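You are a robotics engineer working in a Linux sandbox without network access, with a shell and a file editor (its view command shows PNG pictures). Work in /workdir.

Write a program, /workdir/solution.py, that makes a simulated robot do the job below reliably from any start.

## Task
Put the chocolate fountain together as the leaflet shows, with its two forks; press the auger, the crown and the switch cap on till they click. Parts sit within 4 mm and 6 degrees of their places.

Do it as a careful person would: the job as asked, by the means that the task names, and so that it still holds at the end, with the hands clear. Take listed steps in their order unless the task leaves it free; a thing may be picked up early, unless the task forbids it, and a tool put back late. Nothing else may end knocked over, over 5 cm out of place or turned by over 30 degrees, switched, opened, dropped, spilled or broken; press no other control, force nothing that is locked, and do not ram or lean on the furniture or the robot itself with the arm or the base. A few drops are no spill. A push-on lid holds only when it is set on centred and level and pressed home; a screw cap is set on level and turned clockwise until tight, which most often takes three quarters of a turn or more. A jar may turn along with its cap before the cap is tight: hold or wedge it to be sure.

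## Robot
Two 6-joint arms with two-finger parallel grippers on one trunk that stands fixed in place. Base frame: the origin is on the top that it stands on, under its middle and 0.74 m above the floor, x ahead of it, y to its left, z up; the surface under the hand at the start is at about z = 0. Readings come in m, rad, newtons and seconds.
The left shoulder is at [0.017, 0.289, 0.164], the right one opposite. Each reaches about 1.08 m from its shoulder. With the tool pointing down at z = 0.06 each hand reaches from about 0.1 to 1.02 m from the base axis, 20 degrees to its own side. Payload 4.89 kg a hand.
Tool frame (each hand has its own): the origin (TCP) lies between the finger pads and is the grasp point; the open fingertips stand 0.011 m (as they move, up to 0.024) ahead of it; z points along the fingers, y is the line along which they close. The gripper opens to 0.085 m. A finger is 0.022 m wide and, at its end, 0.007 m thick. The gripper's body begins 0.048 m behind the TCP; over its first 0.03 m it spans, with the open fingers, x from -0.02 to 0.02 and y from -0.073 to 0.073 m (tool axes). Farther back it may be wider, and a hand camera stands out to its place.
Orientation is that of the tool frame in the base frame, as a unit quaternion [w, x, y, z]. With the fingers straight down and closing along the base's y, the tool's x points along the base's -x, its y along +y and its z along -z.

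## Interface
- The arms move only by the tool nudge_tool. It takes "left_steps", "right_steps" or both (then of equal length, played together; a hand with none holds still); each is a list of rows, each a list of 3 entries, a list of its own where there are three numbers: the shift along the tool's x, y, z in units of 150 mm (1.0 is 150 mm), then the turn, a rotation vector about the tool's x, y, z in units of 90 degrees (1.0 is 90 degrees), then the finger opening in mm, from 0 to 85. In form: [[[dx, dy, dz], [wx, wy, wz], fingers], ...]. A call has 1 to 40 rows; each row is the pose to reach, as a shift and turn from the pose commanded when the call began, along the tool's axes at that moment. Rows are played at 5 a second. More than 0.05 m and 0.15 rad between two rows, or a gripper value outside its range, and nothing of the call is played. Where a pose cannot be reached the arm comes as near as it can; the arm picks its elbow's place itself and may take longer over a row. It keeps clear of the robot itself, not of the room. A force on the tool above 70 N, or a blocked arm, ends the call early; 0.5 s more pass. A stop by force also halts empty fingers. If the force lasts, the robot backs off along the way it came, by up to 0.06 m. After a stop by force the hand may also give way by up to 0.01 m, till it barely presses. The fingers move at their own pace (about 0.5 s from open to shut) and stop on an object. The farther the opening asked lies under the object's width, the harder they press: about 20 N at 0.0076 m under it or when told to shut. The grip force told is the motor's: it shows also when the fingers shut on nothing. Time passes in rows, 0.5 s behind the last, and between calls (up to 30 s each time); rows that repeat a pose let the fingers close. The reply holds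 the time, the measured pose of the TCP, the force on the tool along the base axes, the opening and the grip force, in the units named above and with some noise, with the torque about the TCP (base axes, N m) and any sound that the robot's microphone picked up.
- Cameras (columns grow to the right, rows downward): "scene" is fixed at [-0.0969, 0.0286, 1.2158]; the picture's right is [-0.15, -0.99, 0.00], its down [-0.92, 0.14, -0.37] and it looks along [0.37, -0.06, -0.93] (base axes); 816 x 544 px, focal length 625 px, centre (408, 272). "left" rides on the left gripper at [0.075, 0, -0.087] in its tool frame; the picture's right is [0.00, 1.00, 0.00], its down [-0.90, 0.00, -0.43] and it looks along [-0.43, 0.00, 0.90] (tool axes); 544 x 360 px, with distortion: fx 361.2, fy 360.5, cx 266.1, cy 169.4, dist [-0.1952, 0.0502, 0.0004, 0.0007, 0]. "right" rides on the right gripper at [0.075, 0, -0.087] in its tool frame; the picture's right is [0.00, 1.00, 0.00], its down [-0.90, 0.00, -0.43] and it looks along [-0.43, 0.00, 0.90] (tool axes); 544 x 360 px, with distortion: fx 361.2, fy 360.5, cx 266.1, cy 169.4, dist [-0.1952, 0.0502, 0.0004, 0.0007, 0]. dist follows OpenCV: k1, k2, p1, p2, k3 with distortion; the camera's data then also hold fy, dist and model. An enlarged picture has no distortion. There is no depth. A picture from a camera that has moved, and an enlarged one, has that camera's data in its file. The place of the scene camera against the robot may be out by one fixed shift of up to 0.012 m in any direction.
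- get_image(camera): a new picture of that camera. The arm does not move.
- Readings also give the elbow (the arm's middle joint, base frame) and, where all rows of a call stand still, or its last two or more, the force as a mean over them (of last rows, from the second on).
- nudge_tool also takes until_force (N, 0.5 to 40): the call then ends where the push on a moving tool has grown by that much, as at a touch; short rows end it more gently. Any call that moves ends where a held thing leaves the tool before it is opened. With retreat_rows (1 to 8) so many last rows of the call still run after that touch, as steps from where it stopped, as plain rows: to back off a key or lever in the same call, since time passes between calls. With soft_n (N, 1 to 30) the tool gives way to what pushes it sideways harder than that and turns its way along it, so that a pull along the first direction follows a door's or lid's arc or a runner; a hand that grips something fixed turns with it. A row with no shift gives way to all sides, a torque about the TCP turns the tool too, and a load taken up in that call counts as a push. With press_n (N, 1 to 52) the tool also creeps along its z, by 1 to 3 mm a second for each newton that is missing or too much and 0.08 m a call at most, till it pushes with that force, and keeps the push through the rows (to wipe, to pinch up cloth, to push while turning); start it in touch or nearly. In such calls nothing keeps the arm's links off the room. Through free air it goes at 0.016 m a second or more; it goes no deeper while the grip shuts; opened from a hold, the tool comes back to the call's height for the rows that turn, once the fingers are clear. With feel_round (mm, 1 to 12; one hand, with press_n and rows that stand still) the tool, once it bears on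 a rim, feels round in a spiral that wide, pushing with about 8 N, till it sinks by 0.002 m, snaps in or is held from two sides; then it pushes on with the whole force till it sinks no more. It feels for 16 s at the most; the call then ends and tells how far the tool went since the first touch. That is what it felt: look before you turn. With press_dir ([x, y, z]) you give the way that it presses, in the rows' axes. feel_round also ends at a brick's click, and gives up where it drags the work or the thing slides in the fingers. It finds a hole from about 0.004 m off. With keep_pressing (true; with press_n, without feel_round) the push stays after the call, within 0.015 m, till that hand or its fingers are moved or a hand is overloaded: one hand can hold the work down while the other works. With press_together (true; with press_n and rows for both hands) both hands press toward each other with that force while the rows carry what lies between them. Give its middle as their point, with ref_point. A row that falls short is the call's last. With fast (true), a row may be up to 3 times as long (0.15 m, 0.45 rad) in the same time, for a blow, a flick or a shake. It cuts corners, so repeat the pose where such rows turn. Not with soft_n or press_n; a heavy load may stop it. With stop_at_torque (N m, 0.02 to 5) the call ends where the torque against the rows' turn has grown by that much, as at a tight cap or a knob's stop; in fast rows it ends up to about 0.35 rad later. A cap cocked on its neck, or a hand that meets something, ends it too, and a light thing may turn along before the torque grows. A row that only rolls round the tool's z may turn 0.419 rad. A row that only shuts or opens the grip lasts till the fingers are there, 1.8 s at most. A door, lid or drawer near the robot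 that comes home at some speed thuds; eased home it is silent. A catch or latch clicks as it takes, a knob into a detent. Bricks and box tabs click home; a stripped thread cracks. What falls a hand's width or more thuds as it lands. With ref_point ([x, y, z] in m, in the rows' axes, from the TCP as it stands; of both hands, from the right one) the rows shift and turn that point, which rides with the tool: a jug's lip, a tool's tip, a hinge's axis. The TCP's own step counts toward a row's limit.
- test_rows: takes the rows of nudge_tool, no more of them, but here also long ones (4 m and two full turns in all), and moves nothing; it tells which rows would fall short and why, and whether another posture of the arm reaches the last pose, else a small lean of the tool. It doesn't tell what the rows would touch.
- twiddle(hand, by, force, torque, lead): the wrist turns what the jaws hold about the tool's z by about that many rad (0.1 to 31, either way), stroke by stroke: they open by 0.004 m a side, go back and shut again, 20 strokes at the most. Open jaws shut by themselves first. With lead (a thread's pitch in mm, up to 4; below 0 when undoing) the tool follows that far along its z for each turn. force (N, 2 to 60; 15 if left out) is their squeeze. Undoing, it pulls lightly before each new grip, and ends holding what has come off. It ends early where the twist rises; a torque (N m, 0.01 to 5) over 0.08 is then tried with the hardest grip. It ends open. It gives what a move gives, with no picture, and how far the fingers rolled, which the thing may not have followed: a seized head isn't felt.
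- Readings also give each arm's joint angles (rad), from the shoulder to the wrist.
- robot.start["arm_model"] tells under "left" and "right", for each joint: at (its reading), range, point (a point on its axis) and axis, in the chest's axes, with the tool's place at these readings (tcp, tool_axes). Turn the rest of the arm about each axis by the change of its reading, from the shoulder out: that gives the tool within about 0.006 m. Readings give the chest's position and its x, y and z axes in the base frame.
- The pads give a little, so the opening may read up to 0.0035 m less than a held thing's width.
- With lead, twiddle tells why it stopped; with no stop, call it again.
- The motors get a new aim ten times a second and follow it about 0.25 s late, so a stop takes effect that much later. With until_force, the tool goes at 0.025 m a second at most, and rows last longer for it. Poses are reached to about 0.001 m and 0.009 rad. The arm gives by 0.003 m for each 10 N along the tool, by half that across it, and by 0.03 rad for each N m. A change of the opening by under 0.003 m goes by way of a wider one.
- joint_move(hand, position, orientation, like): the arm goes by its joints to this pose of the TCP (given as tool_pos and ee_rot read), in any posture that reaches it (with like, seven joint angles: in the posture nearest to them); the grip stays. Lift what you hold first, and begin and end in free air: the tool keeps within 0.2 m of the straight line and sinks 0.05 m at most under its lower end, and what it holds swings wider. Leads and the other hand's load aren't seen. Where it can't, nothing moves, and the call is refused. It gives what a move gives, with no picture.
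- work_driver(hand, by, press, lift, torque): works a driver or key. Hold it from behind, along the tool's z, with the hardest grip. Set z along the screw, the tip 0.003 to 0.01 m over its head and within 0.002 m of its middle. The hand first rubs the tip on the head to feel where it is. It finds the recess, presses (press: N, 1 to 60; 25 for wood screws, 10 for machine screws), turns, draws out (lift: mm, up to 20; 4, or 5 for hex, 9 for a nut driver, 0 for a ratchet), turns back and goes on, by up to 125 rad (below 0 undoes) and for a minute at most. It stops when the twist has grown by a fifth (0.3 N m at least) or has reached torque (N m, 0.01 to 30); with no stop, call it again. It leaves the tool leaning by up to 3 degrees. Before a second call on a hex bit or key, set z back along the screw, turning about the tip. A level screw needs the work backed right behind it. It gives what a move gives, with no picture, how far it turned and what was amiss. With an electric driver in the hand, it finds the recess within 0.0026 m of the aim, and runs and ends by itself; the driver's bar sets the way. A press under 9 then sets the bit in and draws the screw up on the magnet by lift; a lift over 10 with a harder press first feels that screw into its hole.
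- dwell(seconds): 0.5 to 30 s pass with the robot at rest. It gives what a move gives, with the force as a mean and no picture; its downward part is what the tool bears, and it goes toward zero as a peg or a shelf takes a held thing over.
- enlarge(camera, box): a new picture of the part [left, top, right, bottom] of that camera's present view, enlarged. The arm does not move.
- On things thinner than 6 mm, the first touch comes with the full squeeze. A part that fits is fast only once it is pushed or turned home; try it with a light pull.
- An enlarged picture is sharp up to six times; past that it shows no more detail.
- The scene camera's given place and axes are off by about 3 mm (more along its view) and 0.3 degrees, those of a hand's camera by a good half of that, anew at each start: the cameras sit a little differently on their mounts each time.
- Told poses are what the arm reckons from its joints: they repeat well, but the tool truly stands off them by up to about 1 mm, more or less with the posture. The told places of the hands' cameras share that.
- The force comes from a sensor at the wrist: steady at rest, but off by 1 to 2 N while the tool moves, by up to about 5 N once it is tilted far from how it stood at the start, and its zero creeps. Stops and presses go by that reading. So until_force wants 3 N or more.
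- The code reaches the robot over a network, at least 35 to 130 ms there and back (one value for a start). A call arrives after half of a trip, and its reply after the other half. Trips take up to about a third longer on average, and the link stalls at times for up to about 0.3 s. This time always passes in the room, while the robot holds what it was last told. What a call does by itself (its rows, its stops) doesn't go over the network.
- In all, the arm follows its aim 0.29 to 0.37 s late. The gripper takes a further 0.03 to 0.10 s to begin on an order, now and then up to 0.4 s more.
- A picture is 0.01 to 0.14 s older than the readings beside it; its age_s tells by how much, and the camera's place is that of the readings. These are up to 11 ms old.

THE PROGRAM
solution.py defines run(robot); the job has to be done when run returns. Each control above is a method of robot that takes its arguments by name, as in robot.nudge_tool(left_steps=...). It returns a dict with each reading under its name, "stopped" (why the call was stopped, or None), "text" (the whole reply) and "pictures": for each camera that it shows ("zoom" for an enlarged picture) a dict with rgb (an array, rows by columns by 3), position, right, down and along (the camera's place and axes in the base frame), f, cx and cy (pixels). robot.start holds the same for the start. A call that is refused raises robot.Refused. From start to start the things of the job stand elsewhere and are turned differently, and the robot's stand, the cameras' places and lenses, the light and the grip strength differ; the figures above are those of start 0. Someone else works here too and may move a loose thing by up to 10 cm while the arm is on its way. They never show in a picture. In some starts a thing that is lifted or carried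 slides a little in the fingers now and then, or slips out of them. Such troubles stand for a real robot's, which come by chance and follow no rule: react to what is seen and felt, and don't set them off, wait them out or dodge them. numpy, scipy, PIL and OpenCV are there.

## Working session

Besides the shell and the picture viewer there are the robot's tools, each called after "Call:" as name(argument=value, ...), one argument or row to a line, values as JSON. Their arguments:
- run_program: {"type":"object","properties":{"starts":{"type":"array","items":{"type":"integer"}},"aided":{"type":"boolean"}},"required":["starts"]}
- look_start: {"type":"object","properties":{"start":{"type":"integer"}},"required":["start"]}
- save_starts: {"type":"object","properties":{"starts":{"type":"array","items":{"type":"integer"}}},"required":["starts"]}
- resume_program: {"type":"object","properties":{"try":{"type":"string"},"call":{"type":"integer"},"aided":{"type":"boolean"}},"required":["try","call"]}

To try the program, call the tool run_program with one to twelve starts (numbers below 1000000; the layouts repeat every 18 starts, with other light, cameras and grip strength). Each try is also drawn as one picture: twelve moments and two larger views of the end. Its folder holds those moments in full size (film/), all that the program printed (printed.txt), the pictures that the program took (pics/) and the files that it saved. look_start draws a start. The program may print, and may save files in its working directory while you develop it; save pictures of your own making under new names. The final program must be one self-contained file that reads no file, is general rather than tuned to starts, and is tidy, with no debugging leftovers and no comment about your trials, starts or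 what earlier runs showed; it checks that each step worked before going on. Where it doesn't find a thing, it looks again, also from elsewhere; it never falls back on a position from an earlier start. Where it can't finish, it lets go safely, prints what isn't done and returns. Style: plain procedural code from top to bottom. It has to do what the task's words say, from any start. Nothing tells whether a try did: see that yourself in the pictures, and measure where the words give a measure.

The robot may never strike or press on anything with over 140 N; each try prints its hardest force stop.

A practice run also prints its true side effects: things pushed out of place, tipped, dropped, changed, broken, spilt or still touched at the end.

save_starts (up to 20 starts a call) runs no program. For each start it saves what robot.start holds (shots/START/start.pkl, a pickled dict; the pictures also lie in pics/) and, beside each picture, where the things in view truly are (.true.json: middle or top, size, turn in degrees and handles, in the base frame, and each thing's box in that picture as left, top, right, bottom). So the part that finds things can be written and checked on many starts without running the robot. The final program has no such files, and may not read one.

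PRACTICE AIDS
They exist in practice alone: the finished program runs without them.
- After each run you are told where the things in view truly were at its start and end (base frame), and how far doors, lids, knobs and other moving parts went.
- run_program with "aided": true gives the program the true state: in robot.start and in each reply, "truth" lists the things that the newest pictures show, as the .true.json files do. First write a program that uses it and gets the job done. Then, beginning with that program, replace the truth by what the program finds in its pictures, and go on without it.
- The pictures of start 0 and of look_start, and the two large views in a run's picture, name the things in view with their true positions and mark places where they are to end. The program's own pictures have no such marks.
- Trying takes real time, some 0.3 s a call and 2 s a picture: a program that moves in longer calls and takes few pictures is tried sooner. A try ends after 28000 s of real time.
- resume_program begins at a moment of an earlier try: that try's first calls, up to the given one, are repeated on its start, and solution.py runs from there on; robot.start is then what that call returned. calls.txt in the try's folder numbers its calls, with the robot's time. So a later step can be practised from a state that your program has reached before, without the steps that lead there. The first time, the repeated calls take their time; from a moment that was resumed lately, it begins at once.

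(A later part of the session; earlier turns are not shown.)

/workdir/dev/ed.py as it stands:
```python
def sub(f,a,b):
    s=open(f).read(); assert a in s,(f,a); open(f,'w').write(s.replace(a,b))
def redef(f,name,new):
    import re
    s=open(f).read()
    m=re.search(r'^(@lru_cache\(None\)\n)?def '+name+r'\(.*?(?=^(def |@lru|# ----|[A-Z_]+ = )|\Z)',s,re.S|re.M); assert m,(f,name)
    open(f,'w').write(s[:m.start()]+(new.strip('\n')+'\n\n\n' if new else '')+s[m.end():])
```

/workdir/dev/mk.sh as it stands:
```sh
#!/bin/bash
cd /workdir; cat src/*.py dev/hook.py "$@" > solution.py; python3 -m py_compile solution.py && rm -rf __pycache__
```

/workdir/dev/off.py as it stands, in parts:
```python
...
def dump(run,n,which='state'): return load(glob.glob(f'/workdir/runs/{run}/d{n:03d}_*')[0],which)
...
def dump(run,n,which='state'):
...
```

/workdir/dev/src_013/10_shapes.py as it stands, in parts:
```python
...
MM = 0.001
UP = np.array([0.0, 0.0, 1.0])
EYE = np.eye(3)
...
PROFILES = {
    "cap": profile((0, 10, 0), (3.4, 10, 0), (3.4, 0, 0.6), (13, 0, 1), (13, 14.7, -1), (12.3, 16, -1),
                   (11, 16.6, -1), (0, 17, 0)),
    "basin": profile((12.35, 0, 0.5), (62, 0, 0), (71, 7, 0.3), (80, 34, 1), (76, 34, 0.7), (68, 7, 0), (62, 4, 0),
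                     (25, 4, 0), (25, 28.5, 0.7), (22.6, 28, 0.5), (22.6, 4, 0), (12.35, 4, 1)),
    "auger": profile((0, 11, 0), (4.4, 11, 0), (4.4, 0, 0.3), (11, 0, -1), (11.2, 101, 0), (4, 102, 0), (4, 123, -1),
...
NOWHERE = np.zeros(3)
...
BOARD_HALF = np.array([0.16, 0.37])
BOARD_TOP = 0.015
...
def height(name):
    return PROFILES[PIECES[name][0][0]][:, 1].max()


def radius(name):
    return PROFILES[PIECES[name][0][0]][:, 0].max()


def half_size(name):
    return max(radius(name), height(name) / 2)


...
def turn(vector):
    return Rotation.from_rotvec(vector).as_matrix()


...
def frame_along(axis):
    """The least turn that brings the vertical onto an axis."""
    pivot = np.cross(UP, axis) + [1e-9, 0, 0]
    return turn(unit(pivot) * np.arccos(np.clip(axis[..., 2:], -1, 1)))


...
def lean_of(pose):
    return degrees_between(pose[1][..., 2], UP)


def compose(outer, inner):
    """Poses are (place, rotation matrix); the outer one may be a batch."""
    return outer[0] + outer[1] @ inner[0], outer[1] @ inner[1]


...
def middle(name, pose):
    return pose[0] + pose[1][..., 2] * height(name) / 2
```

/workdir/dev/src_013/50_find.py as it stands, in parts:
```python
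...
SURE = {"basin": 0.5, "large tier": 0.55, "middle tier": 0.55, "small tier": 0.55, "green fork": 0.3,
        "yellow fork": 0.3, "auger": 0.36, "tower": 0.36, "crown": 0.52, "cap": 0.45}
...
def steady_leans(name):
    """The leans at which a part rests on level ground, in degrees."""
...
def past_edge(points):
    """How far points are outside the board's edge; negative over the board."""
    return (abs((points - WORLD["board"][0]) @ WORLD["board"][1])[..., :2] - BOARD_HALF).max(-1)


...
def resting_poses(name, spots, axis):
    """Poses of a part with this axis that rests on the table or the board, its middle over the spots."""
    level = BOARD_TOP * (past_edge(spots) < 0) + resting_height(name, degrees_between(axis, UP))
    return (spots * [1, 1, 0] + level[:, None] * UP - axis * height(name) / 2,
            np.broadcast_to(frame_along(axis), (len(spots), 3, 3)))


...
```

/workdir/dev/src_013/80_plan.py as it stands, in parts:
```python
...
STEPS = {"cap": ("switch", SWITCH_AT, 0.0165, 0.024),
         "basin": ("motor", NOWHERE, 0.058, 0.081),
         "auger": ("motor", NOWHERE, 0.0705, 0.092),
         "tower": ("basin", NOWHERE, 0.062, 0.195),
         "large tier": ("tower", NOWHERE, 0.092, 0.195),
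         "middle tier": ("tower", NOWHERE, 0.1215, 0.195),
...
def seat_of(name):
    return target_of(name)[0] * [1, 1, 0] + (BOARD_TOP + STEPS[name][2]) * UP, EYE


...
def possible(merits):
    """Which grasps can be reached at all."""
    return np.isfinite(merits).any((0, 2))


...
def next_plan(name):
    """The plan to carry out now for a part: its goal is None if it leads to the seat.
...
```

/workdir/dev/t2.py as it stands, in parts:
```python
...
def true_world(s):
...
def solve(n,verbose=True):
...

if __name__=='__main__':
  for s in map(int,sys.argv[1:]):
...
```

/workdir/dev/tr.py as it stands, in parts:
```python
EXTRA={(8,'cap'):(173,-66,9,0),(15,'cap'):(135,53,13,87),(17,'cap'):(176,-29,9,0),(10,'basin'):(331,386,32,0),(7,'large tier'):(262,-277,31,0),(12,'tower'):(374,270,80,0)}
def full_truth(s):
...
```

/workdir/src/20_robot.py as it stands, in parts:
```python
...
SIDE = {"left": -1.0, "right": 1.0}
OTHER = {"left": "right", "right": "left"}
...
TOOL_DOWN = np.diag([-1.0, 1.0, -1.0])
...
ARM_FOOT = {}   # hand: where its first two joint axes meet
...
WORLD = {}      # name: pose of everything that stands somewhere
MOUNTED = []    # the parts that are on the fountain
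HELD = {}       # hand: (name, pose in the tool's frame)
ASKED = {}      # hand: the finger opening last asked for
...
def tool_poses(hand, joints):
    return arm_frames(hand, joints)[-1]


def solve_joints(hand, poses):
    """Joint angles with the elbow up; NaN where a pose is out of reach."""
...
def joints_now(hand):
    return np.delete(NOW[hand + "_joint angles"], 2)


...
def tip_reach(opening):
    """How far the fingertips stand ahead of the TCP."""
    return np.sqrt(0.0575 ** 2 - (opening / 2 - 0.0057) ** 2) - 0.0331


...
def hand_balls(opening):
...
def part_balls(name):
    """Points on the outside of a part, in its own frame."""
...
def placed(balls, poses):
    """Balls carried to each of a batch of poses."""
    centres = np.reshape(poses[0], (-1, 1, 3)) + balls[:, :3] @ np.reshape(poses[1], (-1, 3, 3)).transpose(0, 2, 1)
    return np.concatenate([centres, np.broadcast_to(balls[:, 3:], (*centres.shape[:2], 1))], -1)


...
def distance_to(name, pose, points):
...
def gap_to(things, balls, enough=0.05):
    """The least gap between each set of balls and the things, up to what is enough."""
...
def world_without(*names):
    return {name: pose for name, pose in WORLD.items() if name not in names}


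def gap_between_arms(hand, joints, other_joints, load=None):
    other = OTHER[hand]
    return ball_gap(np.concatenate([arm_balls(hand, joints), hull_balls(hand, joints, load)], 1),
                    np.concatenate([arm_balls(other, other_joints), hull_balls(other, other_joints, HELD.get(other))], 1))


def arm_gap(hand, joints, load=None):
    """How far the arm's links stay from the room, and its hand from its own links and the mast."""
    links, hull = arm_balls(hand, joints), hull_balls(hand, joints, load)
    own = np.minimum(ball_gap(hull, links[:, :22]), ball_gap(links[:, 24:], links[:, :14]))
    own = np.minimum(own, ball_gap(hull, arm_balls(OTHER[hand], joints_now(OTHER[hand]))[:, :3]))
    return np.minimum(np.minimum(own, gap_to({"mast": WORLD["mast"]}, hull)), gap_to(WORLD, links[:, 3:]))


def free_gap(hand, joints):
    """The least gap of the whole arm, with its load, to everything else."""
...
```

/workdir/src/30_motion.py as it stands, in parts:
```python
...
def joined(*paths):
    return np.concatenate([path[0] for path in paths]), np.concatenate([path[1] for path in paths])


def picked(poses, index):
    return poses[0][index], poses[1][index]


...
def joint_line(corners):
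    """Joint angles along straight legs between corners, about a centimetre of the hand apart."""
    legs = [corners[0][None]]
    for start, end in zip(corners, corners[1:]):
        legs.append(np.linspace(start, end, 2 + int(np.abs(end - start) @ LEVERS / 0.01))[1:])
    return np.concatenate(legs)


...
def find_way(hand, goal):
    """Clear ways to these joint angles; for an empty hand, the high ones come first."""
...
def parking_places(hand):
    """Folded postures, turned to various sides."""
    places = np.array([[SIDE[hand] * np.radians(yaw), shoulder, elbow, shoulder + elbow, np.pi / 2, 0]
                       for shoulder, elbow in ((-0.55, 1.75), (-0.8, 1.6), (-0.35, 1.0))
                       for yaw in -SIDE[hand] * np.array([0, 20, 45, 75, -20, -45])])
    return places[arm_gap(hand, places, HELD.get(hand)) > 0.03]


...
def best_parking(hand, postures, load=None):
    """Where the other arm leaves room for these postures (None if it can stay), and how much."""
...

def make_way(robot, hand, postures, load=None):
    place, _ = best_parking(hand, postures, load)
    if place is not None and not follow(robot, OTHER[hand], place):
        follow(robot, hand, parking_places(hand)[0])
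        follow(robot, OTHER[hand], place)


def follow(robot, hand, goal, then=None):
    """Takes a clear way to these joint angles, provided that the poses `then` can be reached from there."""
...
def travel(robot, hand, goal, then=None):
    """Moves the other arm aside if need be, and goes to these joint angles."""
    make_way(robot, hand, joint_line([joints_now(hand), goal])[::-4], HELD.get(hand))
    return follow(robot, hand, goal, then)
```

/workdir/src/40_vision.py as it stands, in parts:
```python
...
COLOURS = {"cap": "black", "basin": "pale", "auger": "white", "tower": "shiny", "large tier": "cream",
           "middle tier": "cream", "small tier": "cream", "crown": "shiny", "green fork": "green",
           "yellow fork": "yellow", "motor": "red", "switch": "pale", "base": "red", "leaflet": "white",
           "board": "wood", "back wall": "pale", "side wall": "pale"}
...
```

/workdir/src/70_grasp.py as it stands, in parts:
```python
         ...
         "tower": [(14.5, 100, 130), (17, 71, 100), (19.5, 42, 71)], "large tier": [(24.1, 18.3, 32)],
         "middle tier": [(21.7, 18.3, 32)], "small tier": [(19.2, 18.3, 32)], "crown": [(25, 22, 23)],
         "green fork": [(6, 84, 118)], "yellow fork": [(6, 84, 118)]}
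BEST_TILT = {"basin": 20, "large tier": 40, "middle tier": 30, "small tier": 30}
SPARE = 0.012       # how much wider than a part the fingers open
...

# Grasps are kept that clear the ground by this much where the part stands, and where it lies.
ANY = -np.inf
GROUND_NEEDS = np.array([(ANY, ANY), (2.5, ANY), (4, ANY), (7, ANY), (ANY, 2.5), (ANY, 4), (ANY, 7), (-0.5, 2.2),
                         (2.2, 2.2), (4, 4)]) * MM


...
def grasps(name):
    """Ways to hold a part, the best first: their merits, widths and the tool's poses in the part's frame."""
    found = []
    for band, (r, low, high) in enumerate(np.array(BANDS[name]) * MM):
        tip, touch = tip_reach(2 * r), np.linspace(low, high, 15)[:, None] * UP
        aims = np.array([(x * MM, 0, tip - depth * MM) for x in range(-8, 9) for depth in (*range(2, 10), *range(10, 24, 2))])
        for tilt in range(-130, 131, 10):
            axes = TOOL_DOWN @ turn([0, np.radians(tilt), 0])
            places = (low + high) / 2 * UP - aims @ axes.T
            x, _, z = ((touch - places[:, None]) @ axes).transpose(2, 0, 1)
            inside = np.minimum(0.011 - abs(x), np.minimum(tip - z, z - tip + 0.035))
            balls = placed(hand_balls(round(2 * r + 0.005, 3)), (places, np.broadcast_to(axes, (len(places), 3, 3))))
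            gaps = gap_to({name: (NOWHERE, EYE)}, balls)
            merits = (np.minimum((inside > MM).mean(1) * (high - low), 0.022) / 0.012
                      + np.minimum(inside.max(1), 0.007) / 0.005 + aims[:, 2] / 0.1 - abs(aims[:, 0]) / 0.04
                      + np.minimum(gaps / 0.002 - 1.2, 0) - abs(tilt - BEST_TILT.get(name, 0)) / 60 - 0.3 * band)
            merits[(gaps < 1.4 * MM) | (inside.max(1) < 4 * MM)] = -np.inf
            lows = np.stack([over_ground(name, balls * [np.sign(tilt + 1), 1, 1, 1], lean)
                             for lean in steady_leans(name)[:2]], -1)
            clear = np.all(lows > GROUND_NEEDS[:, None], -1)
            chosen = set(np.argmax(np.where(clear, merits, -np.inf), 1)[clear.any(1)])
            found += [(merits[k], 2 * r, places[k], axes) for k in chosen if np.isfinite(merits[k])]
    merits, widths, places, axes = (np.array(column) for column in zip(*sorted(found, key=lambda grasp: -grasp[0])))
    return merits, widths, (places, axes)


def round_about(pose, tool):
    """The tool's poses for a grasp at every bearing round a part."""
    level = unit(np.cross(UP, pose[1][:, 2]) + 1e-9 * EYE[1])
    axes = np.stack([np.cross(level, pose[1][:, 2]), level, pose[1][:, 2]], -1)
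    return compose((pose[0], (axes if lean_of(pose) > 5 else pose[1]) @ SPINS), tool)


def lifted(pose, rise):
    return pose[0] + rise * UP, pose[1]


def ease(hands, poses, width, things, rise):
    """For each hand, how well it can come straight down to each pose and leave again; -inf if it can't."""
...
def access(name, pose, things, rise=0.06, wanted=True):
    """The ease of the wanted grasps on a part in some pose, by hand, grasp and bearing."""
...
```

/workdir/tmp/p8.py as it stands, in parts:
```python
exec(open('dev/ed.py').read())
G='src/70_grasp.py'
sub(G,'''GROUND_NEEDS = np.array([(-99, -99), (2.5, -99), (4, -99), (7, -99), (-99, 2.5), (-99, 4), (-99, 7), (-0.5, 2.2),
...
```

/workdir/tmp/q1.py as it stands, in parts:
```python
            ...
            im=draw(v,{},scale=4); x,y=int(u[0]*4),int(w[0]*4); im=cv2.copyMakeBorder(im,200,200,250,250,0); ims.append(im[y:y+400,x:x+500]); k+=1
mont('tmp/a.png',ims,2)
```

```bash
cd /workdir && export OMP_NUM_THREADS=1 OPENBLAS_NUM_THREADS=1 && cat > tmp/e.py <<'E'
exec(open('/workdir/dev/ed.py').read())
f='src/30_motion.py'
redef(f,'gap_to_parked','''
def gap_to_parked(hand, joints):
    """How far an arm that reaches toward the other one stays from it, when that is parked as well as can be."""
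    gaps = np.ones(len(joints))
    near = np.linalg.norm(tool_poses(hand, joints)[0] - ARM_FOOT[OTHER[hand]], axis=1) < 0.42
    if near.any():
        gaps[near] = np.max([gap_between_arms(hand, joints[near], place) for place in parking_places(OTHER[hand])], 0)
    return gaps
''')
f='src/20_robot.py'
redef(f,'ball_gap','''
def ball_gap(one, other):
    squares = ((one[:, :, None, :3] ** 2).sum(-1) + (other[:, None, :, :3] ** 2).sum(-1)
               - 2 * one[..., :3] @ other[..., :3].transpose(0, 2, 1))
    return (np.sqrt(abs(squares)) - one[:, :, None, 3] - other[:, None, :, 3]).min((1, 2))
''')
E
python3 tmp/e.py; cat > tmp/q.py <<'E'
exec(open('/workdir/dev/off.py').read())
def top(name,n=5):
  things=world_without(name)
  t=access(name,WORLD[name],things); m,w,tools=grasps(name)
  for h,hand in enumerate(SIDE):
    tot=m[:,None]+t[h]
    for k in np.argsort(-tot.ravel())[:n]:
        g,s=np.unravel_index(k,tot.shape)
        if not np.isfinite(tot[g,s]): break
        tool=picked(round_about(WORLD[name],picked(tools,g)),s)
        q=solve_joints(hand,joined(*[picked(lifted(tool,u),None) for u in (0,0.06)]))
        A=tools[1][g]
        print(hand,round(tot[g,s],2),round(m[g],2),'tilt',round(np.degrees(np.arctan2(A[2,0],-A[2,2]))),q[0].round(2),arm_gap(hand,q),best_parking(hand,q)[1].round(3))
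for run,n,name in (('013_start23',27,'tower'),('013_start51',5,'cap')):
    d=dump(run,n,'before'); t=time.time(); print(WORLD[name][0],WORLD[name][1][:,2]); top(name); t=time.time()
    plan=next_plan(name); print(plan['hand'],plan['merit'],plan['goal'],time.time()-t)
    hand=plan['hand']
    tool=compose(WORLD[name],plan['tool']); ASKED[hand]=plan['width']+SPARE
    for rise in (0.045,0.07):
      q=solve_joints(hand,lifted(tool,rise))[0]; print(joints_now(hand),q,joints_now(OTHER[hand]), free_gap(hand,np.array([joints_now(hand),q])))
      print(best_parking(hand,joint_line([joints_now(hand),q])[::-4]))
      t=time.time(); w=next(find_way(hand,q),None); 
      print(time.time()-t, None if w is None else (len(w), free_gap(hand,w).min()))
exec(open('/workdir/dev/t2.py').read().split("if __name__")[0])
true_world(15); print(WORLD['cap'][0],WORLD['cap'][1][:,2]); top('cap')
E
python3 tmp/q.py
```

```text
[0.0626 0.1779 0.0258] [-0.9956 -0.0336 -0.0872]
left -1.23 0.63 tilt 120 [ 0.89 -0.26  2.65  1.99  1.32  0.93] [0.0374 0.0273] 0.275
left -1.42 0.63 tilt -120 [ 0.89 -0.26  2.65  1.99  1.32 -2.21] [0.0374 0.0273] 0.275
left -1.96 0.39 tilt 130 [ 0.77 -0.19  2.64  1.9   1.24  0.78] [0.0416 0.026 ] 0.277
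left -1.96 0.25 tilt 130 [ 0.94 -0.22  2.68  1.97  1.16  0.94] [0.0297 0.0261] 0.279
left -2.04 0.56 tilt 130 [ 0.85 -0.21  2.66  1.93  1.2   0.86] [0.0338 0.0235] 0.278
right -1.05 0.99 tilt 90 [1.49 0.55 1.68 2.06 1.68 1.47] [0.031 0.031] 0.036
right -1.09 0.76 tilt 90 [1.49 0.55 1.68 2.06 1.68 1.47] [0.0308 0.0308] 0.038
right -1.12 0.63 tilt 120 [1.24 0.46 1.96 2.4  1.1  1.15] [0.0359 0.048 ] 0.042
right -1.14 1.04 tilt 90 [1.48 0.54 1.68 2.06 1.68 1.47] [0.0311 0.0311] 0.034
right -1.19 0.55 tilt 90 [1.49 0.55 1.68 2.06 1.68 1.48] [0.0307 0.0307] 0.04
right -1.4002694407382381 (array([ 0.6074, -0.3226,  0.0258]), array([[-0.0872, -0.    , -0.9962],
       [-0.    ,  1.    , -0.    ],
       [ 0.9962,  0.    , -0.0872]])) 29.64156222343445
[ 0.007 -0.543  1.744  1.201  1.573  0.005] [1.4863 0.4853 1.637  1.9583 1.6767 1.469 ] [ 1.112 -0.288  2.232  1.506  1.573 -1.026] [ 0.045  -0.0734]
(array([ 0.7854, -0.35  ,  1.    ,  0.65  ,  1.5708,  0.    ]), np.float64(-0.013634901098317553))
2.4207801818847656 None
[ 0.007 -0.543  1.744  1.201  1.573  0.005] [1.4863 0.4559 1.6094 1.9014 1.6767 1.469 ] [ 1.112 -0.288  2.232  1.506  1.573 -1.026] [ 0.045  -0.0911]
(array([ 0.7854, -0.35  ,  1.    ,  0.65  ,  1.5708,  0.    ]), np.float64(-0.016254238829448098))
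2.139660596847534 None
[0.1286 0.059  0.013 ] [ 0.6909 -0.7229 -0.    ]
left -0.35 1.84 tilt -40 [0.93 0.48 1.9  1.5  1.47 0.08] [0.0264 0.018 ] 0.244
left -0.57 2.05 tilt -40 [0.93 0.48 1.89 1.51 1.47 0.08] [0.0273 0.0189] 0.244
left -0.58 1.66 tilt -40 [0.93 0.49 1.88 1.5  1.48 0.08] [0.0317 0.0234] 0.242
left -0.66 1.92 tilt -50 [0.94 0.37 2.   1.68 1.49 0.1 ] [0.0233 0.0182] 0.245
left -0.92 1.39 tilt -50 [0.94 0.38 1.99 1.68 1.49 0.1 ] [0.0277 0.0226] 0.243
right -0.74 1.84 tilt -40 [0.66 0.34 2.47 2.69 0.7  1.42] [0.0264 0.018 ] 0.152
right -0.96 2.05 tilt -40 [0.66 0.34 2.47 2.69 0.7  1.41] [0.0273 0.0189] 0.153
right -0.97 1.66 tilt -40 [0.64 0.33 2.47 2.66 0.71 1.38] [0.0317 0.0234] 0.158
right -1.04 1.92 tilt -50 [0.74 0.28 2.44 2.7  0.87 1.54] [0.0233 0.0182] 0.151
right -1.05 1.92 tilt 50 [ 0.74  0.28  2.44  2.7   0.87 -1.6 ] [0.0233 0.0182] 0.151
left -1.6784453587912829 (array([0.2102, 0.1859, 0.028 ]), array([[ 1., -0., -0.],
       [-0.,  0., -1.],
       [ 0.,  1.,  0.]])) 9.915301084518433
[ 0.88  -0.216  2.217  1.852  1.388  0.867] [0.9341 0.4011 1.8635 1.3958 1.4743 0.0813] [ 0.785 -0.796  1.597  0.801  1.573  0.   ] [0.0291 0.013 ]
(None, np.float64(0.2452219008129095))
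0.02061939239501953 (81, np.float64(0.0130422266456107))
[ 0.88  -0.216  2.217  1.852  1.388  0.867] [0.9341 0.3634 1.8395 1.3342 1.4743 0.0813] [ 0.785 -0.796  1.597  0.801  1.573  0.   ] [0.0291 0.013 ]
(None, np.float64(0.2429530643541386))
0.02065277099609375 (81, np.float64(0.0130422266456107))
[0.135  0.0615 0.013 ] [ 0. -1.  0.]
```

```bash
cd /workdir && export OMP_NUM_THREADS=1 OPENBLAS_NUM_THREADS=1 && cat > tmp/e.py <<'E'
exec(open('/workdir/dev/ed.py').read())
f='src/30_motion.py'
redef(f,'best_parking','''
def room_left(hand, postures, other_joints):
    """The gap between the arms along a way; its end counts most, as the rest of it can bend."""
    gaps = gap_between_arms(hand, postures, other_joints, HELD.get(hand))
    return min(gaps[0], max(gaps.min(), 0.04 + gaps.min() / 10))
''')
redef(f,'make_way','''
def make_way(robot, hand, goal):
    """Parks the other arm where it leaves room for the way to these joint angles, unless it does already."""
    other, postures = OTHER[hand], joint_line([goal, joints_now(hand)])[::4]
    staying = room_left(hand, postures, joints_now(other))
    if staying < 0.07:
        places = parking_places(other)
        rooms = np.array([room_left(hand, postures, place) for place in places])
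        best = np.argmax(np.minimum(rooms, 0.15) - 0.0003 * np.arange(len(rooms)))
        if rooms[best] > staying + 0.005 and not follow(robot, other, places[best]):
            follow(robot, hand, parking_places(hand)[0])
            follow(robot, other, places[best])
''')
sub(f,'''    make_way(robot, hand, joint_line([joints_now(hand), goal])[::-4], HELD.get(hand))''','''    make_way(robot, hand, goal)''')
E
python3 tmp/e.py; cat dev/tr.py | head -30; cat > tmp/q.py <<'E'
exec(open('/workdir/dev/t2.py').read().split("if __name__")[0])
import matplotlib
E
cat > tmp/q.py <<'E'
exec(open('/workdir/dev/t2.py').read().split("if __name__")[0])
im=np.full((900,1400,3),255,np.uint8)
def px(p): return (int(700-p[1]*1300),int(520-p[0]*1300))
cv2.rectangle(im,px((0.18,0.37)),px((-0.14,-0.37)),(0,0,0),1); cv2.rectangle(im,px((0.07,0.132)),px((-0.07,-0.132)),(0,0,255),1)
cols={'cap':(0,0,0),'basin':(255,0,0),'auger':(0,160,160),'tower':(160,0,160),'large tier':(0,120,255),'middle tier':(0,200,255),'small tier':(120,120,255),'crown':(255,160,0),'green fork':(0,200,0),'yellow fork':(0,255,255)}
mins=[]
for s in range(18):
    T=true_world(s); b=WORLD['base'][0]*[1,1,0]
    for n in SURE:
        c=middle(n,WORLD[n])-b; cv2.circle(im,px(c),int(radius(n)*1300) if n!='basin' else 30,cols[n],1 if lean_of(WORLD[n])<20 else 3); cv2.putText(im,str(s),px(c),0,0.4,cols[n])
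    g=sorted((np.linalg.norm((middle(a,WORLD[a])-middle(c,WORLD[c]))[:2])-radius(a)-radius(c),a,c) for a in SURE for c in SURE if a<c and not('fork' in a and 'fork' in c))
    print(s,b[:2],(WORLD['leaflet'][0]-b)[:2],(WORLD['green fork'][0]-b)[:2],[(round(x*1000),a[:3],c[:3]) for x,a,c in g[:3]])
cv2.imwrite('tmp/a.png',im)
E
python3 tmp/q.py
```

```text
EXTRA={(8,'cap'):(173,-66,9,0),(15,'cap'):(135,53,13,87),(17,'cap'):(176,-29,9,0),(10,'basin'):(331,386,32,0),(7,'large tier'):(262,-277,31,0),(12,'tower'):(374,270,80,0)}
def full_truth(s):
    T=truth(s)
    for (l,n),v in EXTRA.items():
        if l==s%18 and n not in T: T[n]=dict(centre=[a*MM for a in v[:3]],tilt=v[3],yaw=0)
    return T
SURVEYS=[f'011_start{s}' for s in (20,26,27,28,29,30,31,32,33,34,35,41)]+['010_start3','010_start7','009_start1']+[f'006_start{s}' for s in (0,4,5,6,9,10)]
def survey_of(run):
    s=int(run.split('start')[1])
    if run.startswith('006'):
        reset(); views=[file_view(f) for f in sorted(glob.glob(f'runs/{run}/pics/*t.png'))[2:]]
    else: views=dump(run,1)['views']
    return s,views
0 [0.283 0.04 ] [0.218 0.008] [ 0.046 -0.27 ] [(39, 'cap', 'gre'), (53, 'sma', 'yel'), (75, 'aug', 'gre')]
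1 [0.333 0.04 ] [ 0.212 -0.005] [ 0.046 -0.27 ] [(44, 'mid', 'tow'), (51, 'aug', 'sma'), (55, 'gre', 'lar')]
2 [0.333 0.04 ] [ 0.217 -0.012] [ 0.046 -0.27 ] [(17, 'cap', 'sma'), (40, 'aug', 'sma'), (73, 'aug', 'cap')]
3 [0.333 0.04 ] [0.21 0.08] [ 0.046 -0.27 ] [(35, 'bas', 'tow'), (51, 'sma', 'yel'), (58, 'gre', 'lar')]
4 [0.333 0.09 ] [ 0.208 -0.002] [ 0.046 -0.27 ] [(45, 'aug', 'sma'), (46, 'gre', 'lar'), (75, 'aug', 'gre')]
5 [0.283 0.04 ] [ 0.218 -0.017] [ 0.046 -0.27 ] [(48, 'gre', 'sma'), (68, 'sma', 'yel'), (75, 'aug', 'gre')]
6 [ 0.333 -0.06 ] [ 0.216 -0.01 ] [ 0.046 -0.27 ] [(50, 'aug', 'cro'), (75, 'aug', 'gre'), (76, 'aug', 'yel')]
7 [0.333 0.04 ] [0.211 0.   ] [ 0.046 -0.27 ] [(25, 'cap', 'cro'), (63, 'gre', 'lar'), (63, 'mid', 'tow')]
8 [ 0.333 -0.01 ] [ 0.212 -0.072] [ 0.046 -0.27 ] [(40, 'aug', 'sma'), (57, 'bas', 'tow'), (60, 'mid', 'tow')]
9 [0.333 0.04 ] [0.22  0.019] [ 0.046 -0.27 ] [(51, 'lar', 'yel'), (66, 'gre', 'lar'), (74, 'mid', 'tow')]
10 [0.333 0.04 ] [ 0.211 -0.016] [ 0.046 -0.27 ] [(31, 'sma', 'yel'), (45, 'aug', 'sma'), (75, 'aug', 'gre')]
11 [ 0.333 -0.06 ] [ 0.207 -0.014] [ 0.046 -0.27 ] [(40, 'mid', 'tow'), (57, 'sma', 'yel'), (75, 'aug', 'gre')]
12 [ 0.333 -0.06 ] [0.211 0.   ] [ 0.046 -0.27 ] [(51, 'sma', 'yel'), (67, 'cap', 'mid'), (73, 'bas', 'tow')]
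13 [ 0.333 -0.06 ] [0.213 0.016] [ 0.046 -0.27 ] [(23, 'cap', 'gre'), (33, 'cap', 'yel'), (35, 'aug', 'cap')]
14 [ 0.283 -0.01 ] [ 0.21  -0.022] [ 0.046 -0.27 ] [(40, 'aug', 'sma'), (43, 'cap', 'mid'), (52, 'cro', 'lar')]
15 [0.333 0.04 ] [ 0.216 -0.013] [ 0.046 -0.27 ] [(33, 'aug', 'sma'), (37, 'cro', 'mid'), (47, 'gre', 'lar')]
16 [0.333 0.04 ] [0.216 0.017] [ 0.046 -0.27 ] [(33, 'cro', 'yel'), (35, 'cro', 'sma'), (37, 'aug', 'cro')]
17 [ 0.333 -0.06 ] [ 0.209 -0.075] [ 0.046 -0.27 ] [(31, 'cro', 'yel'), (40, 'aug', 'sma'), (43, 'cro', 'gre')]
```

View /workdir/tmp/a.png

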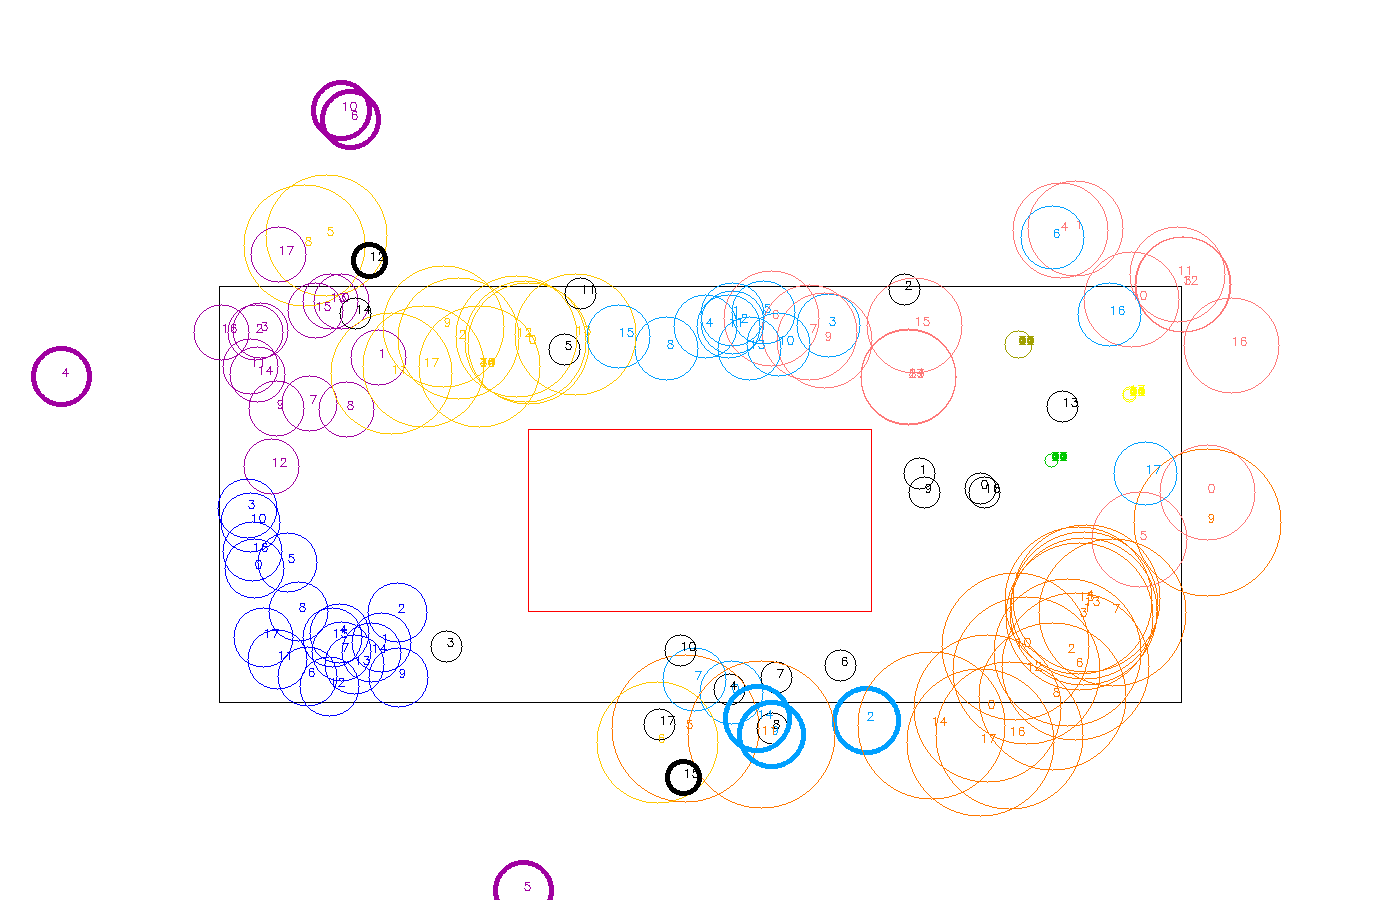

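```bash
cd /workdir && export OMP_NUM_THREADS=1 OPENBLAS_NUM_THREADS=1 && cat > dev/mc.py <<'E'
exec(open('/workdir/dev/t2.py').read().split("if __name__")[0])
def tipped(name,spot,rng):
    """rests on the board's edge and the table"""
    d=(spot-WORLD['board'][0])[:2]; k=np.argmax(abs(d)-BOARD_HALF); out=np.r_[np.sign(d)*np.eye(2)[k],0]
    g={n:WORLD[n] for n in ('table','board')}; best=None
    P=PROFILES[name][:,:2]; a=np.linspace(0,6.28,60); 
    foot=P[P[:,1]<0.001][:,0].max()
    pts=np.concatenate([np.c_[r*np.cos(a),r*np.sin(a),z+0*a,0*a] for r,z in P])
    for lean in np.arange(0,45,1.):
        ax=out*np.sin(np.radians(lean))+UP*np.cos(np.radians(lean)); pose=(spot*[1,1,0]+0.06*UP-ax*height(name)/2,frame_along(ax))
        W=placed(pts,pose)[0,:,:3]; drop=(W[:,2]-BOARD_TOP*(past_edge(W)<0)).min()
        if best is None or drop>best[0]+1e-5: best=drop,lifted(pose,-drop)
    return best[1]
def scenario(kind,name,seed):
    rng=np.random.default_rng(seed)
    while True:
        s=int(rng.integers(18)); true_world(s); B=WORLD['board'][0]
        for n in list(STEPS)[:list(STEPS).index(name)]: WORLD[n]=seat_of(n); MOUNTED.append(n)
        old=middle(name,WORLD.pop(name))
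        for _ in range(50):
            if kind=='moved':
                a=rng.uniform(0,6.28); spot=old+rng.uniform(0.05,0.1)*np.array([np.cos(a),np.sin(a),0])
                if abs(past_edge(spot))<radius(name)*0.7: continue
                pose=picked(resting_poses(name,spot[None],UP),0)
            else:
                spot=B+rng.uniform([-0.35,-0.55,0],[0.35,0.55,0]); e=past_edge(spot)
                if kind=='edge':
                    if not 0<e<0.8*radius(name): continue
                    pose=tipped(name,spot,rng)
                else:
                    if not 0<e<(0.17 if name=='tower' else 0.07): continue
                    lean=steady_leans(name)[1 if kind=='lying' else 2]; a=rng.uniform(0,6.28); l=np.radians(lean)
                    pose=picked(resting_poses(name,spot[None],np.array([np.sin(l)*np.cos(a),np.sin(l)*np.sin(a),np.cos(l)])),0)
            if spot[1]<-0.44 or min(np.linalg.norm((spot-f)[:2]) for f in ARM_FOOT.values())<0.09+half_size(name): continue
            balls=placed(part_balls(name),pose)
            if gap_to({n:WORLD[n] for n in ('table','board')},balls)[0]<-0.0012: continue
            if gap_to(world_without('table','board'),balls)[0]<(0.003 if kind=='lying' else 0.017): continue
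            WORLD[name]=pose; return s
if __name__=='__main__':
  for arg in sys.argv[1:]:
    kind,name,a,b=arg.split(':'); name=name.replace('_',' '); bad=0; t0=time.time()
    for seed in range(int(a),int(b)):
        s=scenario(kind,name,seed); p=WORLD[name]; where='%s ax %s edge %.0f'%((middle(name,p)*1000).round().astype(int).tolist(),p[1][:,2].round(2).tolist(),past_edge(middle(name,p))*1000)
        o,ok=solve(name); bad+=not ok
        if not ok or o.count('->')>1: print(kind,name,seed,'L%d'%s,where,o,flush=True)
    print('==',kind,name,'failed',bad,'of',int(b)-int(a),'%.0fs'%(time.time()-t0),flush=True)
E
(timeout 570 python3 dev/mc.py lying:cap:0:25 lying:crown:0:15 > tmp/mc1.txt 2>&1 & timeout 570 python3 dev/mc.py lying:tower:0:40 > tmp/mc2.txt 2>&1; wait); cat tmp/mc1.txt tmp/mc2.txt
```

```text
lying cap 1 L8 [528, -252, 13] ax [0.99, -0.12, 0.0] edge 15 augr l -4.6 t-20 ->[433, 450] l0; capp r -3.8 t-130(8s) ->[473, -70] l90; capp r -1.0 t60
lying cap 3 L14 [119, 321, 13] ax [0.83, 0.56, 0.0] edge 24 cap NONE(0s)
lying cap 7 L17 [181, -120, 13] ax [-0.94, -0.33, -0.0] edge 12 cap NONE(0s)
lying cap 8 L12 [172, 84, 13] ax [-0.77, -0.64, 0.0] edge 21 cap NONE(0s)
lying cap 9 L7 [522, -202, 13] ax [1.0, -0.08, 0.0] edge 9 cap NONE(1s)
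lying cap 10 L13 [148, 301, 13] ax [-1.0, -0.08, 0.0] edge 45 basn l -4.1 t50 ->[353, 180] l0; capp l -4.0 t-120(7s) ->[213, 140] l90; capp r -1.2 t90(17s) ->[213, 140] l90; capp l -0.6 t-30
== lying cap failed 4 of 25 368s
== lying crown failed 0 of 15 72s
lying tower 5 L12 [48, 137, 20] ax [0.14, 0.99, -0.09] edge 145 tower NONE(1s)
lying tower 24 L6 [64, 207, 20] ax [-0.24, -0.97, -0.09] edge 129 tower NONE(1s)
== lying tower failed 2 of 40 318s
```

```bash
cd /workdir && export OMP_NUM_THREADS=1 OPENBLAS_NUM_THREADS=1 && (timeout 575 python3 dev/mc.py edge:crown:0:20 edge:basin:0:20 edge:large_tier:0:15 edge:small_tier:0:15 edge:cap:0:10 upside:crown:0:6 upside:cap:0:6 > tmp/mc1.txt 2>&1 & timeout 575 python3 dev/mc.py moved:cap:0:40 moved:basin:0:25 moved:auger:0:25 moved:tower:0:25 moved:large_tier:0:25 moved:middle_tier:0:25 moved:small_tier:0:25 moved:crown:0:30 > tmp/mc2.txt 2>&1; wait); cat tmp/mc1.txt tmp/mc2.txt
```

```text
== edge crown failed 0 of 20 13s
== edge basin failed 0 of 20 15s
== edge large tier failed 0 of 15 10s
== edge small tier failed 0 of 15 12s
== edge cap failed 0 of 10 8s
upside crown 0 L15 [343, 468, 12] ax [0.0, 0.0, -1.0] edge 58 crown NONE(0s)
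upside crown 1 L8 [530, -397, 12] ax [-0.0, -0.0, -1.0] edge 17 crown NONE(0s)
upside crown 2 L15 [489, -392, 12] ax [0.0, -0.0, -1.0] edge 62 crown NONE(0s)
upside crown 3 L14 [467, -435, 12] ax [-0.0, -0.0, -1.0] edge 55 crown NONE(0s)
upside crown 4 L13 [160, -36, 12] ax [0.0, -0.0, -1.0] edge 33 crown NONE(0s)
upside crown 5 L12 [167, -132, 12] ax [0.0, -0.0, -1.0] edge 26 crown NONE(0s)
== upside crown failed 6 of 6 0s
upside cap 0 L15 [343, 468, 9] ax [0.0, 0.0, -1.0] edge 58 cap NONE(0s)
upside cap 1 L8 [452, 378, 8] ax [-0.0, -0.0, -1.0] edge 18 cap NONE(0s)
upside cap 2 L15 [397, -345, 8] ax [-0.0, -0.0, -1.0] edge 15 cap NONE(1s)
upside cap 3 L14 [119, 321, 8] ax [0.0, -0.0, -1.0] edge 24 cap NONE(0s)
upside cap 4 L13 [160, -36, 8] ax [0.0, -0.0, -1.0] edge 33 cap NONE(0s)
upside cap 5 L12 [167, -132, 8] ax [0.0, -0.0, -1.0] edge 26 cap NONE(0s)
== upside cap failed 6 of 6 2s
== moved cap failed 0 of 40 15s
== moved basin failed 0 of 25 20s
== moved auger failed 0 of 25 17s
== moved tower failed 0 of 25 18s
== moved large tier failed 0 of 25 15s
== moved middle tier failed 0 of 25 16s
== moved small tier failed 0 of 25 14s
== moved crown failed 0 of 30 33s
```

```bash
cd /workdir && export OMP_NUM_THREADS=1 OPENBLAS_NUM_THREADS=1 && cat > tmp/q.py <<'E'
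exec(open('/workdir/dev/mc.py').read().split("if __name__=='__main__':\n  for arg")[0])
def brute(name,kind):
    out=[]
    for tilt in range(-170,181,10):
        for x in (-8,-4,0,4,8):
            for depth in (3,5,8):
                if kind=='dia':
                    r=radius(name) if name=='cap' else 0.0145; axes=TOOL_DOWN@turn([0,np.radians(tilt),0]); c=(0.0073 if name=='cap' else 0.115)*UP
                else:
                    if tilt!=0: continue
                    r=height(name)/2; axes=TOOL_DOWN@turn([np.pi/2,0,0]); c=r*UP
                aim=np.array([x*MM,0,tip_reach(2*r)-depth*MM])
                tool=(c-axes@aim,axes)
                if gap_to({name:(NOWHERE,EYE)},placed(hand_balls(round(2*r+0.005,3)),tool))[0]<0.0014: continue
                m=ease(SIDE,round_about(WORLD[name],tool),2*r,world_without(name),0.06)
                if np.isfinite(m.max()): out.append((round(m.max(),1),tilt,x,depth))
    return sorted(out)[::-1][:6]
for seed in (3,7,8,9,1,10):
    scenario('lying','cap',seed); print(seed,middle('cap',WORLD['cap']),'\n dia',brute('cap','dia'),'\n ax',brute('cap','ax'))
    print('   near',[(n,round(float(distance_to(n,p,middle('cap',WORLD['cap'])[None])[0]),3)) for n,p in world_without('cap','table').items() if distance_to(n,p,middle('cap',WORLD['cap'])[None])[0]<0.1])
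for n in SURE: print(n,len(grasps(n)[0]),end='; ')
E
python3 tmp/q.py | sed 's/np.float64//g'
```

```text
3 [0.1188 0.3214 0.013 ] 
 dia [] 
 ax []
   near [('board', 0.024), ('basin', 0.03)]
7 [ 0.1814 -0.1204  0.013 ] 
 dia [((-1.8), 100, -8, 3), ((-1.9), -100, 8, 3), ((-2.0), 90, -8, 3), ((-2.1), -90, 8, 3)] 
 ax []
   near [('base', 0.082), ('board', 0.012), ('large tier', 0.091)]
8 [0.1723 0.0835 0.013 ] 
 dia [((-3.4), -90, 8, 3)] 
 ax []
   near [('base', 0.091), ('board', 0.021), ('basin', 0.071)]
9 [ 0.5215 -0.2023  0.013 ] 
 dia [((-1.3), -100, 8, 5), ((-1.3), -100, 8, 3), ((-1.4), -90, 8, 3), ((-1.7), 90, -8, 3), ((-1.8), 80, -8, 3), ((-2.1), 80, -8, 5)] 
 ax []
   near [('board', 0.009), ('leaflet', 0.032), ('auger', 0.04)]
1 [ 0.5283 -0.2516  0.013 ] 
 dia [((-1.5), -100, 4, 3), ((-1.6), -100, 8, 3)] 
 ax []
   near [('board', 0.015), ('leaflet', 0.021), ('small tier', 0.075), ('auger', 0.046)]
10 [0.1484 0.3013 0.013 ] 
 dia [] 
 ax []
   near [('board', 0.045), ('basin', 0.049)]
basin 21; large tier 22; middle tier 28; small tier 34; green fork 67; yellow fork 67; auger 77; tower 134; crown 37; cap 100; 
```

```bash
cd /workdir && export OMP_NUM_THREADS=1 OPENBLAS_NUM_THREADS=1 && cat > tmp/e.py <<'E'
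exec(open('/workdir/dev/ed.py').read())
f='src/70_grasp.py'
sub(f,'''"crown": [(25, 22, 23)],
         "green fork": [(6, 84, 118)], "yellow fork": [(6, 84, 118)]}''','''
         "crown": [(25, 22, 23), (18.7, 0, 11)], "green fork": [(6, 84, 118)], "yellow fork": [(6, 84, 118)]}''')
sub(f,'(19.2, 18.3, 32)], \n','(19.2, 18.3, 32)],\n')
sub(f,'''# Grasps are kept that clear the ground by this much where the part stands, and where it lies.
ANY = -np.inf
GROUND_NEEDS = np.array([(ANY, ANY), (2.5, ANY), (4, ANY), (7, ANY), (ANY, 2.5), (ANY, 4), (ANY, 7), (-0.5, 2.2),
                         (2.2, 2.2), (4, 4)]) * MM
''','''# Grasps are kept that clear the ground by this much where the part stands, lies and is upside down.
ANY = -np.inf
GROUND_NEEDS = np.array([(ANY, 7, ANY), (ANY, 4, ANY), (ANY, 2.5, ANY), (ANY, ANY, ANY), (2.5, ANY, ANY), (4, ANY, ANY),
                         (7, ANY, ANY), (-0.5, 2.2, ANY), (2.2, 2.2, ANY), (4, 4, ANY), (ANY, 2.2, 2.2)]) * MM
''')
sub(f,'''    found = []
    for band, (r, low, high)''','''    found, small = [], half_size(name) < 0.03
    for band, (r, low, high)''')
sub(f,'for tilt in range(-130, 131, 10):','for tilt in range(-160, 161, 10) if small else range(-130, 131, 10):')
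sub(f,'''for lean in steady_leans(name)[:2]], -1)
            clear = np.all(lows > GROUND_NEEDS[:, None], -1)
''','''for lean in steady_leans(name)], -1)
            clear = np.all(lows > GROUND_NEEDS[:, None], -1)
            if small and 80 <= abs(tilt) <= 110:
                clear = np.r_[clear, clear[1] & (aims[:, 0] * [[1], [-1]] > 6.5 * MM)]
''')
E
python3 tmp/e.py; (timeout 575 python3 dev/mc.py upside:crown:0:10 upside:cap:0:10 lying:crown:0:10 > tmp/mc1.txt 2>&1 & timeout 575 python3 dev/mc.py lying:cap:0:25 > tmp/mc2.txt 2>&1; wait); cat tmp/mc1.txt tmp/mc2.txt
```

```text
== upside crown failed 0 of 10 231s
upside cap 1 L8 [452, 378, 8] ax [-0.0, -0.0, -1.0] edge 18 cap NONE(1s)
upside cap 3 L14 [119, 321, 8] ax [0.0, -0.0, -1.0] edge 24 cap NONE(0s)
upside cap 6 L8 [133, -13, 9] ax [0.0, 0.0, -1.0] edge 60 capp r -3.3 t-130(8s) ->[353, 190] l90; capp r -0.9 t-80(22s) ->[313, -350] l90; capp r -0.3 t-30
upside cap 8 L12 [172, 84, 8] ax [-0.0, -0.0, -1.0] edge 21 capp r -3.2 t150(7s) ->[313, -400] l90; capp l -1.0 t80(22s) ->[493, 240] l90; capp r -0.5 t60
upside cap 9 L7 [136, 146, 8] ax [-0.0, -0.0, -1.0] edge 57 capp r -3.1 t-130(10s) ->[353, 240] l90; capp r -1.3 t80(21s) ->[493, 300] l90; capp r -0.9 t50
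== upside cap failed 2 of 10 134s
== lying crown failed 0 of 10 73s
lying cap 1 L8 [528, -252, 13] ax [0.99, -0.12, 0.0] edge 15 augr l -4.6 t-20 ->[433, 450] l0; capp r -3.8 t-130(8s) ->[473, -70] l90; capp r -1.0 t60
lying cap 3 L14 [119, 321, 13] ax [0.83, 0.56, 0.0] edge 24 cap NONE(0s)
lying cap 7 L17 [181, -120, 13] ax [-0.94, -0.33, -0.0] edge 12 cap NONE(0s)
lying cap 8 L12 [172, 84, 13] ax [-0.77, -0.64, 0.0] edge 21 cap NONE(0s)
lying cap 9 L7 [522, -202, 13] ax [1.0, -0.08, 0.0] edge 9 cap NONE(1s)
lying cap 10 L13 [148, 301, 13] ax [-1.0, -0.08, 0.0] edge 45 basn l -3.5 t50 ->[353, 180] l0; capp l -3.4 t140(7s) ->[213, 140] l90; capp r -1.2 t90(16s) ->[213, 140] l90; capp l -0.6 t-30
== lying cap failed 4 of 25 321s
```

```bash
cd /workdir && export OMP_NUM_THREADS=1 OPENBLAS_NUM_THREADS=1 && cat > tmp/q.py <<'E'
exec(open('/workdir/dev/mc.py').read().split("if __name__=='__main__':\n  for arg")[0])
m,w,(P,A)=grasps('cap')
for k in range(len(m)):
    t=round(np.degrees(np.arctan2(A[k][2,0],-A[k][2,2])))
    if t in(90,-100,100): 
        aim=(0.00735*UP-P[k])@A[k]; print(t,round(m[k],2),(aim*1000).round(1),'depth',round((tip_reach(0.026)-aim[2])*1000,1))
scenario('lying','cap',9)
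t=access('cap',WORLD['cap'],world_without('cap')); print(possible(t).sum())
for depth in (3,4,5,6,7):
  for x in (6,7,8):
    r=0.013; axes=TOOL_DOWN@turn([0,np.radians(-100),0]); c=0.00735*UP
    tool=(c-axes@np.array([x*MM,0,tip_reach(2*r)-depth*MM]),axes)
    print(depth,x,ease(SIDE,round_about(WORLD['cap'],tool),2*r,world_without('cap'),0.06).max().round(1),end='; ')
E
python3 tmp/q.py | sed 's/np.float64//g'
```

```text
90 1.29 [ 0.   0.  16.9] depth 7.0
-100 1.13 [ 0.   0.  16.9] depth 7.0
100 1.13 [-0.   0.  16.9] depth 7.0
90 1.1 [-0.   0.  17.9] depth 6.0
-100 0.76 [-2.   0.  19.9] depth 4.0
100 0.76 [ 2.   0.  19.9] depth 4.0
90 0.71 [-7.   0.  16.9] depth 7.0
90 0.71 [ 7.   0.  16.9] depth 7.0
-100 0.55 [-7.   0.  17.9] depth 6.0
100 0.55 [ 7.   0.  17.9] depth 6.0
-100 0.53 [ 7.   0.  15.9] depth 8.0
100 0.53 [-7.   0.  15.9] depth 8.0
0
3 6 -inf; 3 7 -1.7; 3 8 -1.3; 4 6 -inf; 4 7 -inf; 4 8 -1.2; 5 6 -inf; 5 7 -1.6; 5 8 -1.3; 6 6 -inf; 6 7 -inf; 6 8 -1.3; 7 6 -inf; 7 7 -inf; 7 8 -1.3; 
```

```bash
cd /workdir && export OMP_NUM_THREADS=1 OPENBLAS_NUM_THREADS=1 && cat > tmp/e.py <<'E'
exec(open('/workdir/dev/ed.py').read())
f='src/70_grasp.py'
sub(f,'''        aims = np.array([(x * MM, 0, tip - depth * MM) for x in range(-8, 9) for depth in (*range(2, 10), *range(10, 24, 2))])
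''','''        aims = np.array([(x, 0, -depth) for x in range(-8 - 2 * small, 9 + 2 * small)
                         for depth in (*range(2, 10), *range(10, 24, 2))]) * MM + tip * UP
''')
sub(f,'''clear[1] & (aims[:, 0] * [[1], [-1]] > 6.5 * MM)]''','''clear[0] & (aims[:, 0] * [[1], [-1]] > 9.5 * MM)]''')
E
python3 tmp/e.py; (timeout 575 python3 dev/mc.py lying:cap:0:20 > tmp/mc1.txt 2>&1 & timeout 575 python3 dev/mc.py lying:cap:20:45 > tmp/mc2.txt 2>&1; wait); cat tmp/mc1.txt tmp/mc2.txt
```

```text
lying cap 1 L8 [528, -252, 13] ax [0.99, -0.12, 0.0] edge 15 augr l -4.6 t-20 ->[433, 450] l0; capp r -3.8 t-130(7s) ->[473, -70] l90; capp r -1.0 t60
lying cap 3 L14 [119, 321, 13] ax [0.83, 0.56, 0.0] edge 24 cap NONE(0s)
lying cap 10 L13 [148, 301, 13] ax [-1.0, -0.08, 0.0] edge 45 basn l -3.5 t50 ->[353, 180] l0; capp l -3.4 t140(6s) ->[213, 140] l90; capp r -1.2 t90(14s) ->[213, 140] l90; capp l -0.6 t-30
== lying cap failed 1 of 20 256s
lying cap 27 L0 [173, -377, 13] ax [0.91, -0.42, 0.0] edge 47 cap NONE(2s)
lying cap 33 L15 [176, 375, 13] ax [0.36, -0.93, 0.0] edge 17 cap NONE(0s)
lying cap 38 L4 [139, -315, 13] ax [-0.97, -0.25, -0.0] edge 54 capp r -3.0 t140(11s) ->[213, -110] l90; capp l -1.0 t90(24s) ->[213, -110] l90; capp r -0.4 t-30
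lying cap 39 L17 [151, -356, 13] ax [-0.99, 0.12, 0.0] edge 42 cap NONE(1s)
lying cap 40 L10 [151, 344, 13] ax [0.47, 0.88, 0.0] edge 42 cap NONE(1s)
lying cap 42 L1 [310, 434, 13] ax [0.83, 0.56, 0.0] edge 24 cap NONE(0s)
lying cap 44 L12 [130, 320, 13] ax [-0.96, -0.28, -0.0] edge 63 cap NONE(1s)
== lying cap failed 6 of 25 264s
```

```bash
cd /workdir && dev/mk.sh
```

```text
(no output)
```

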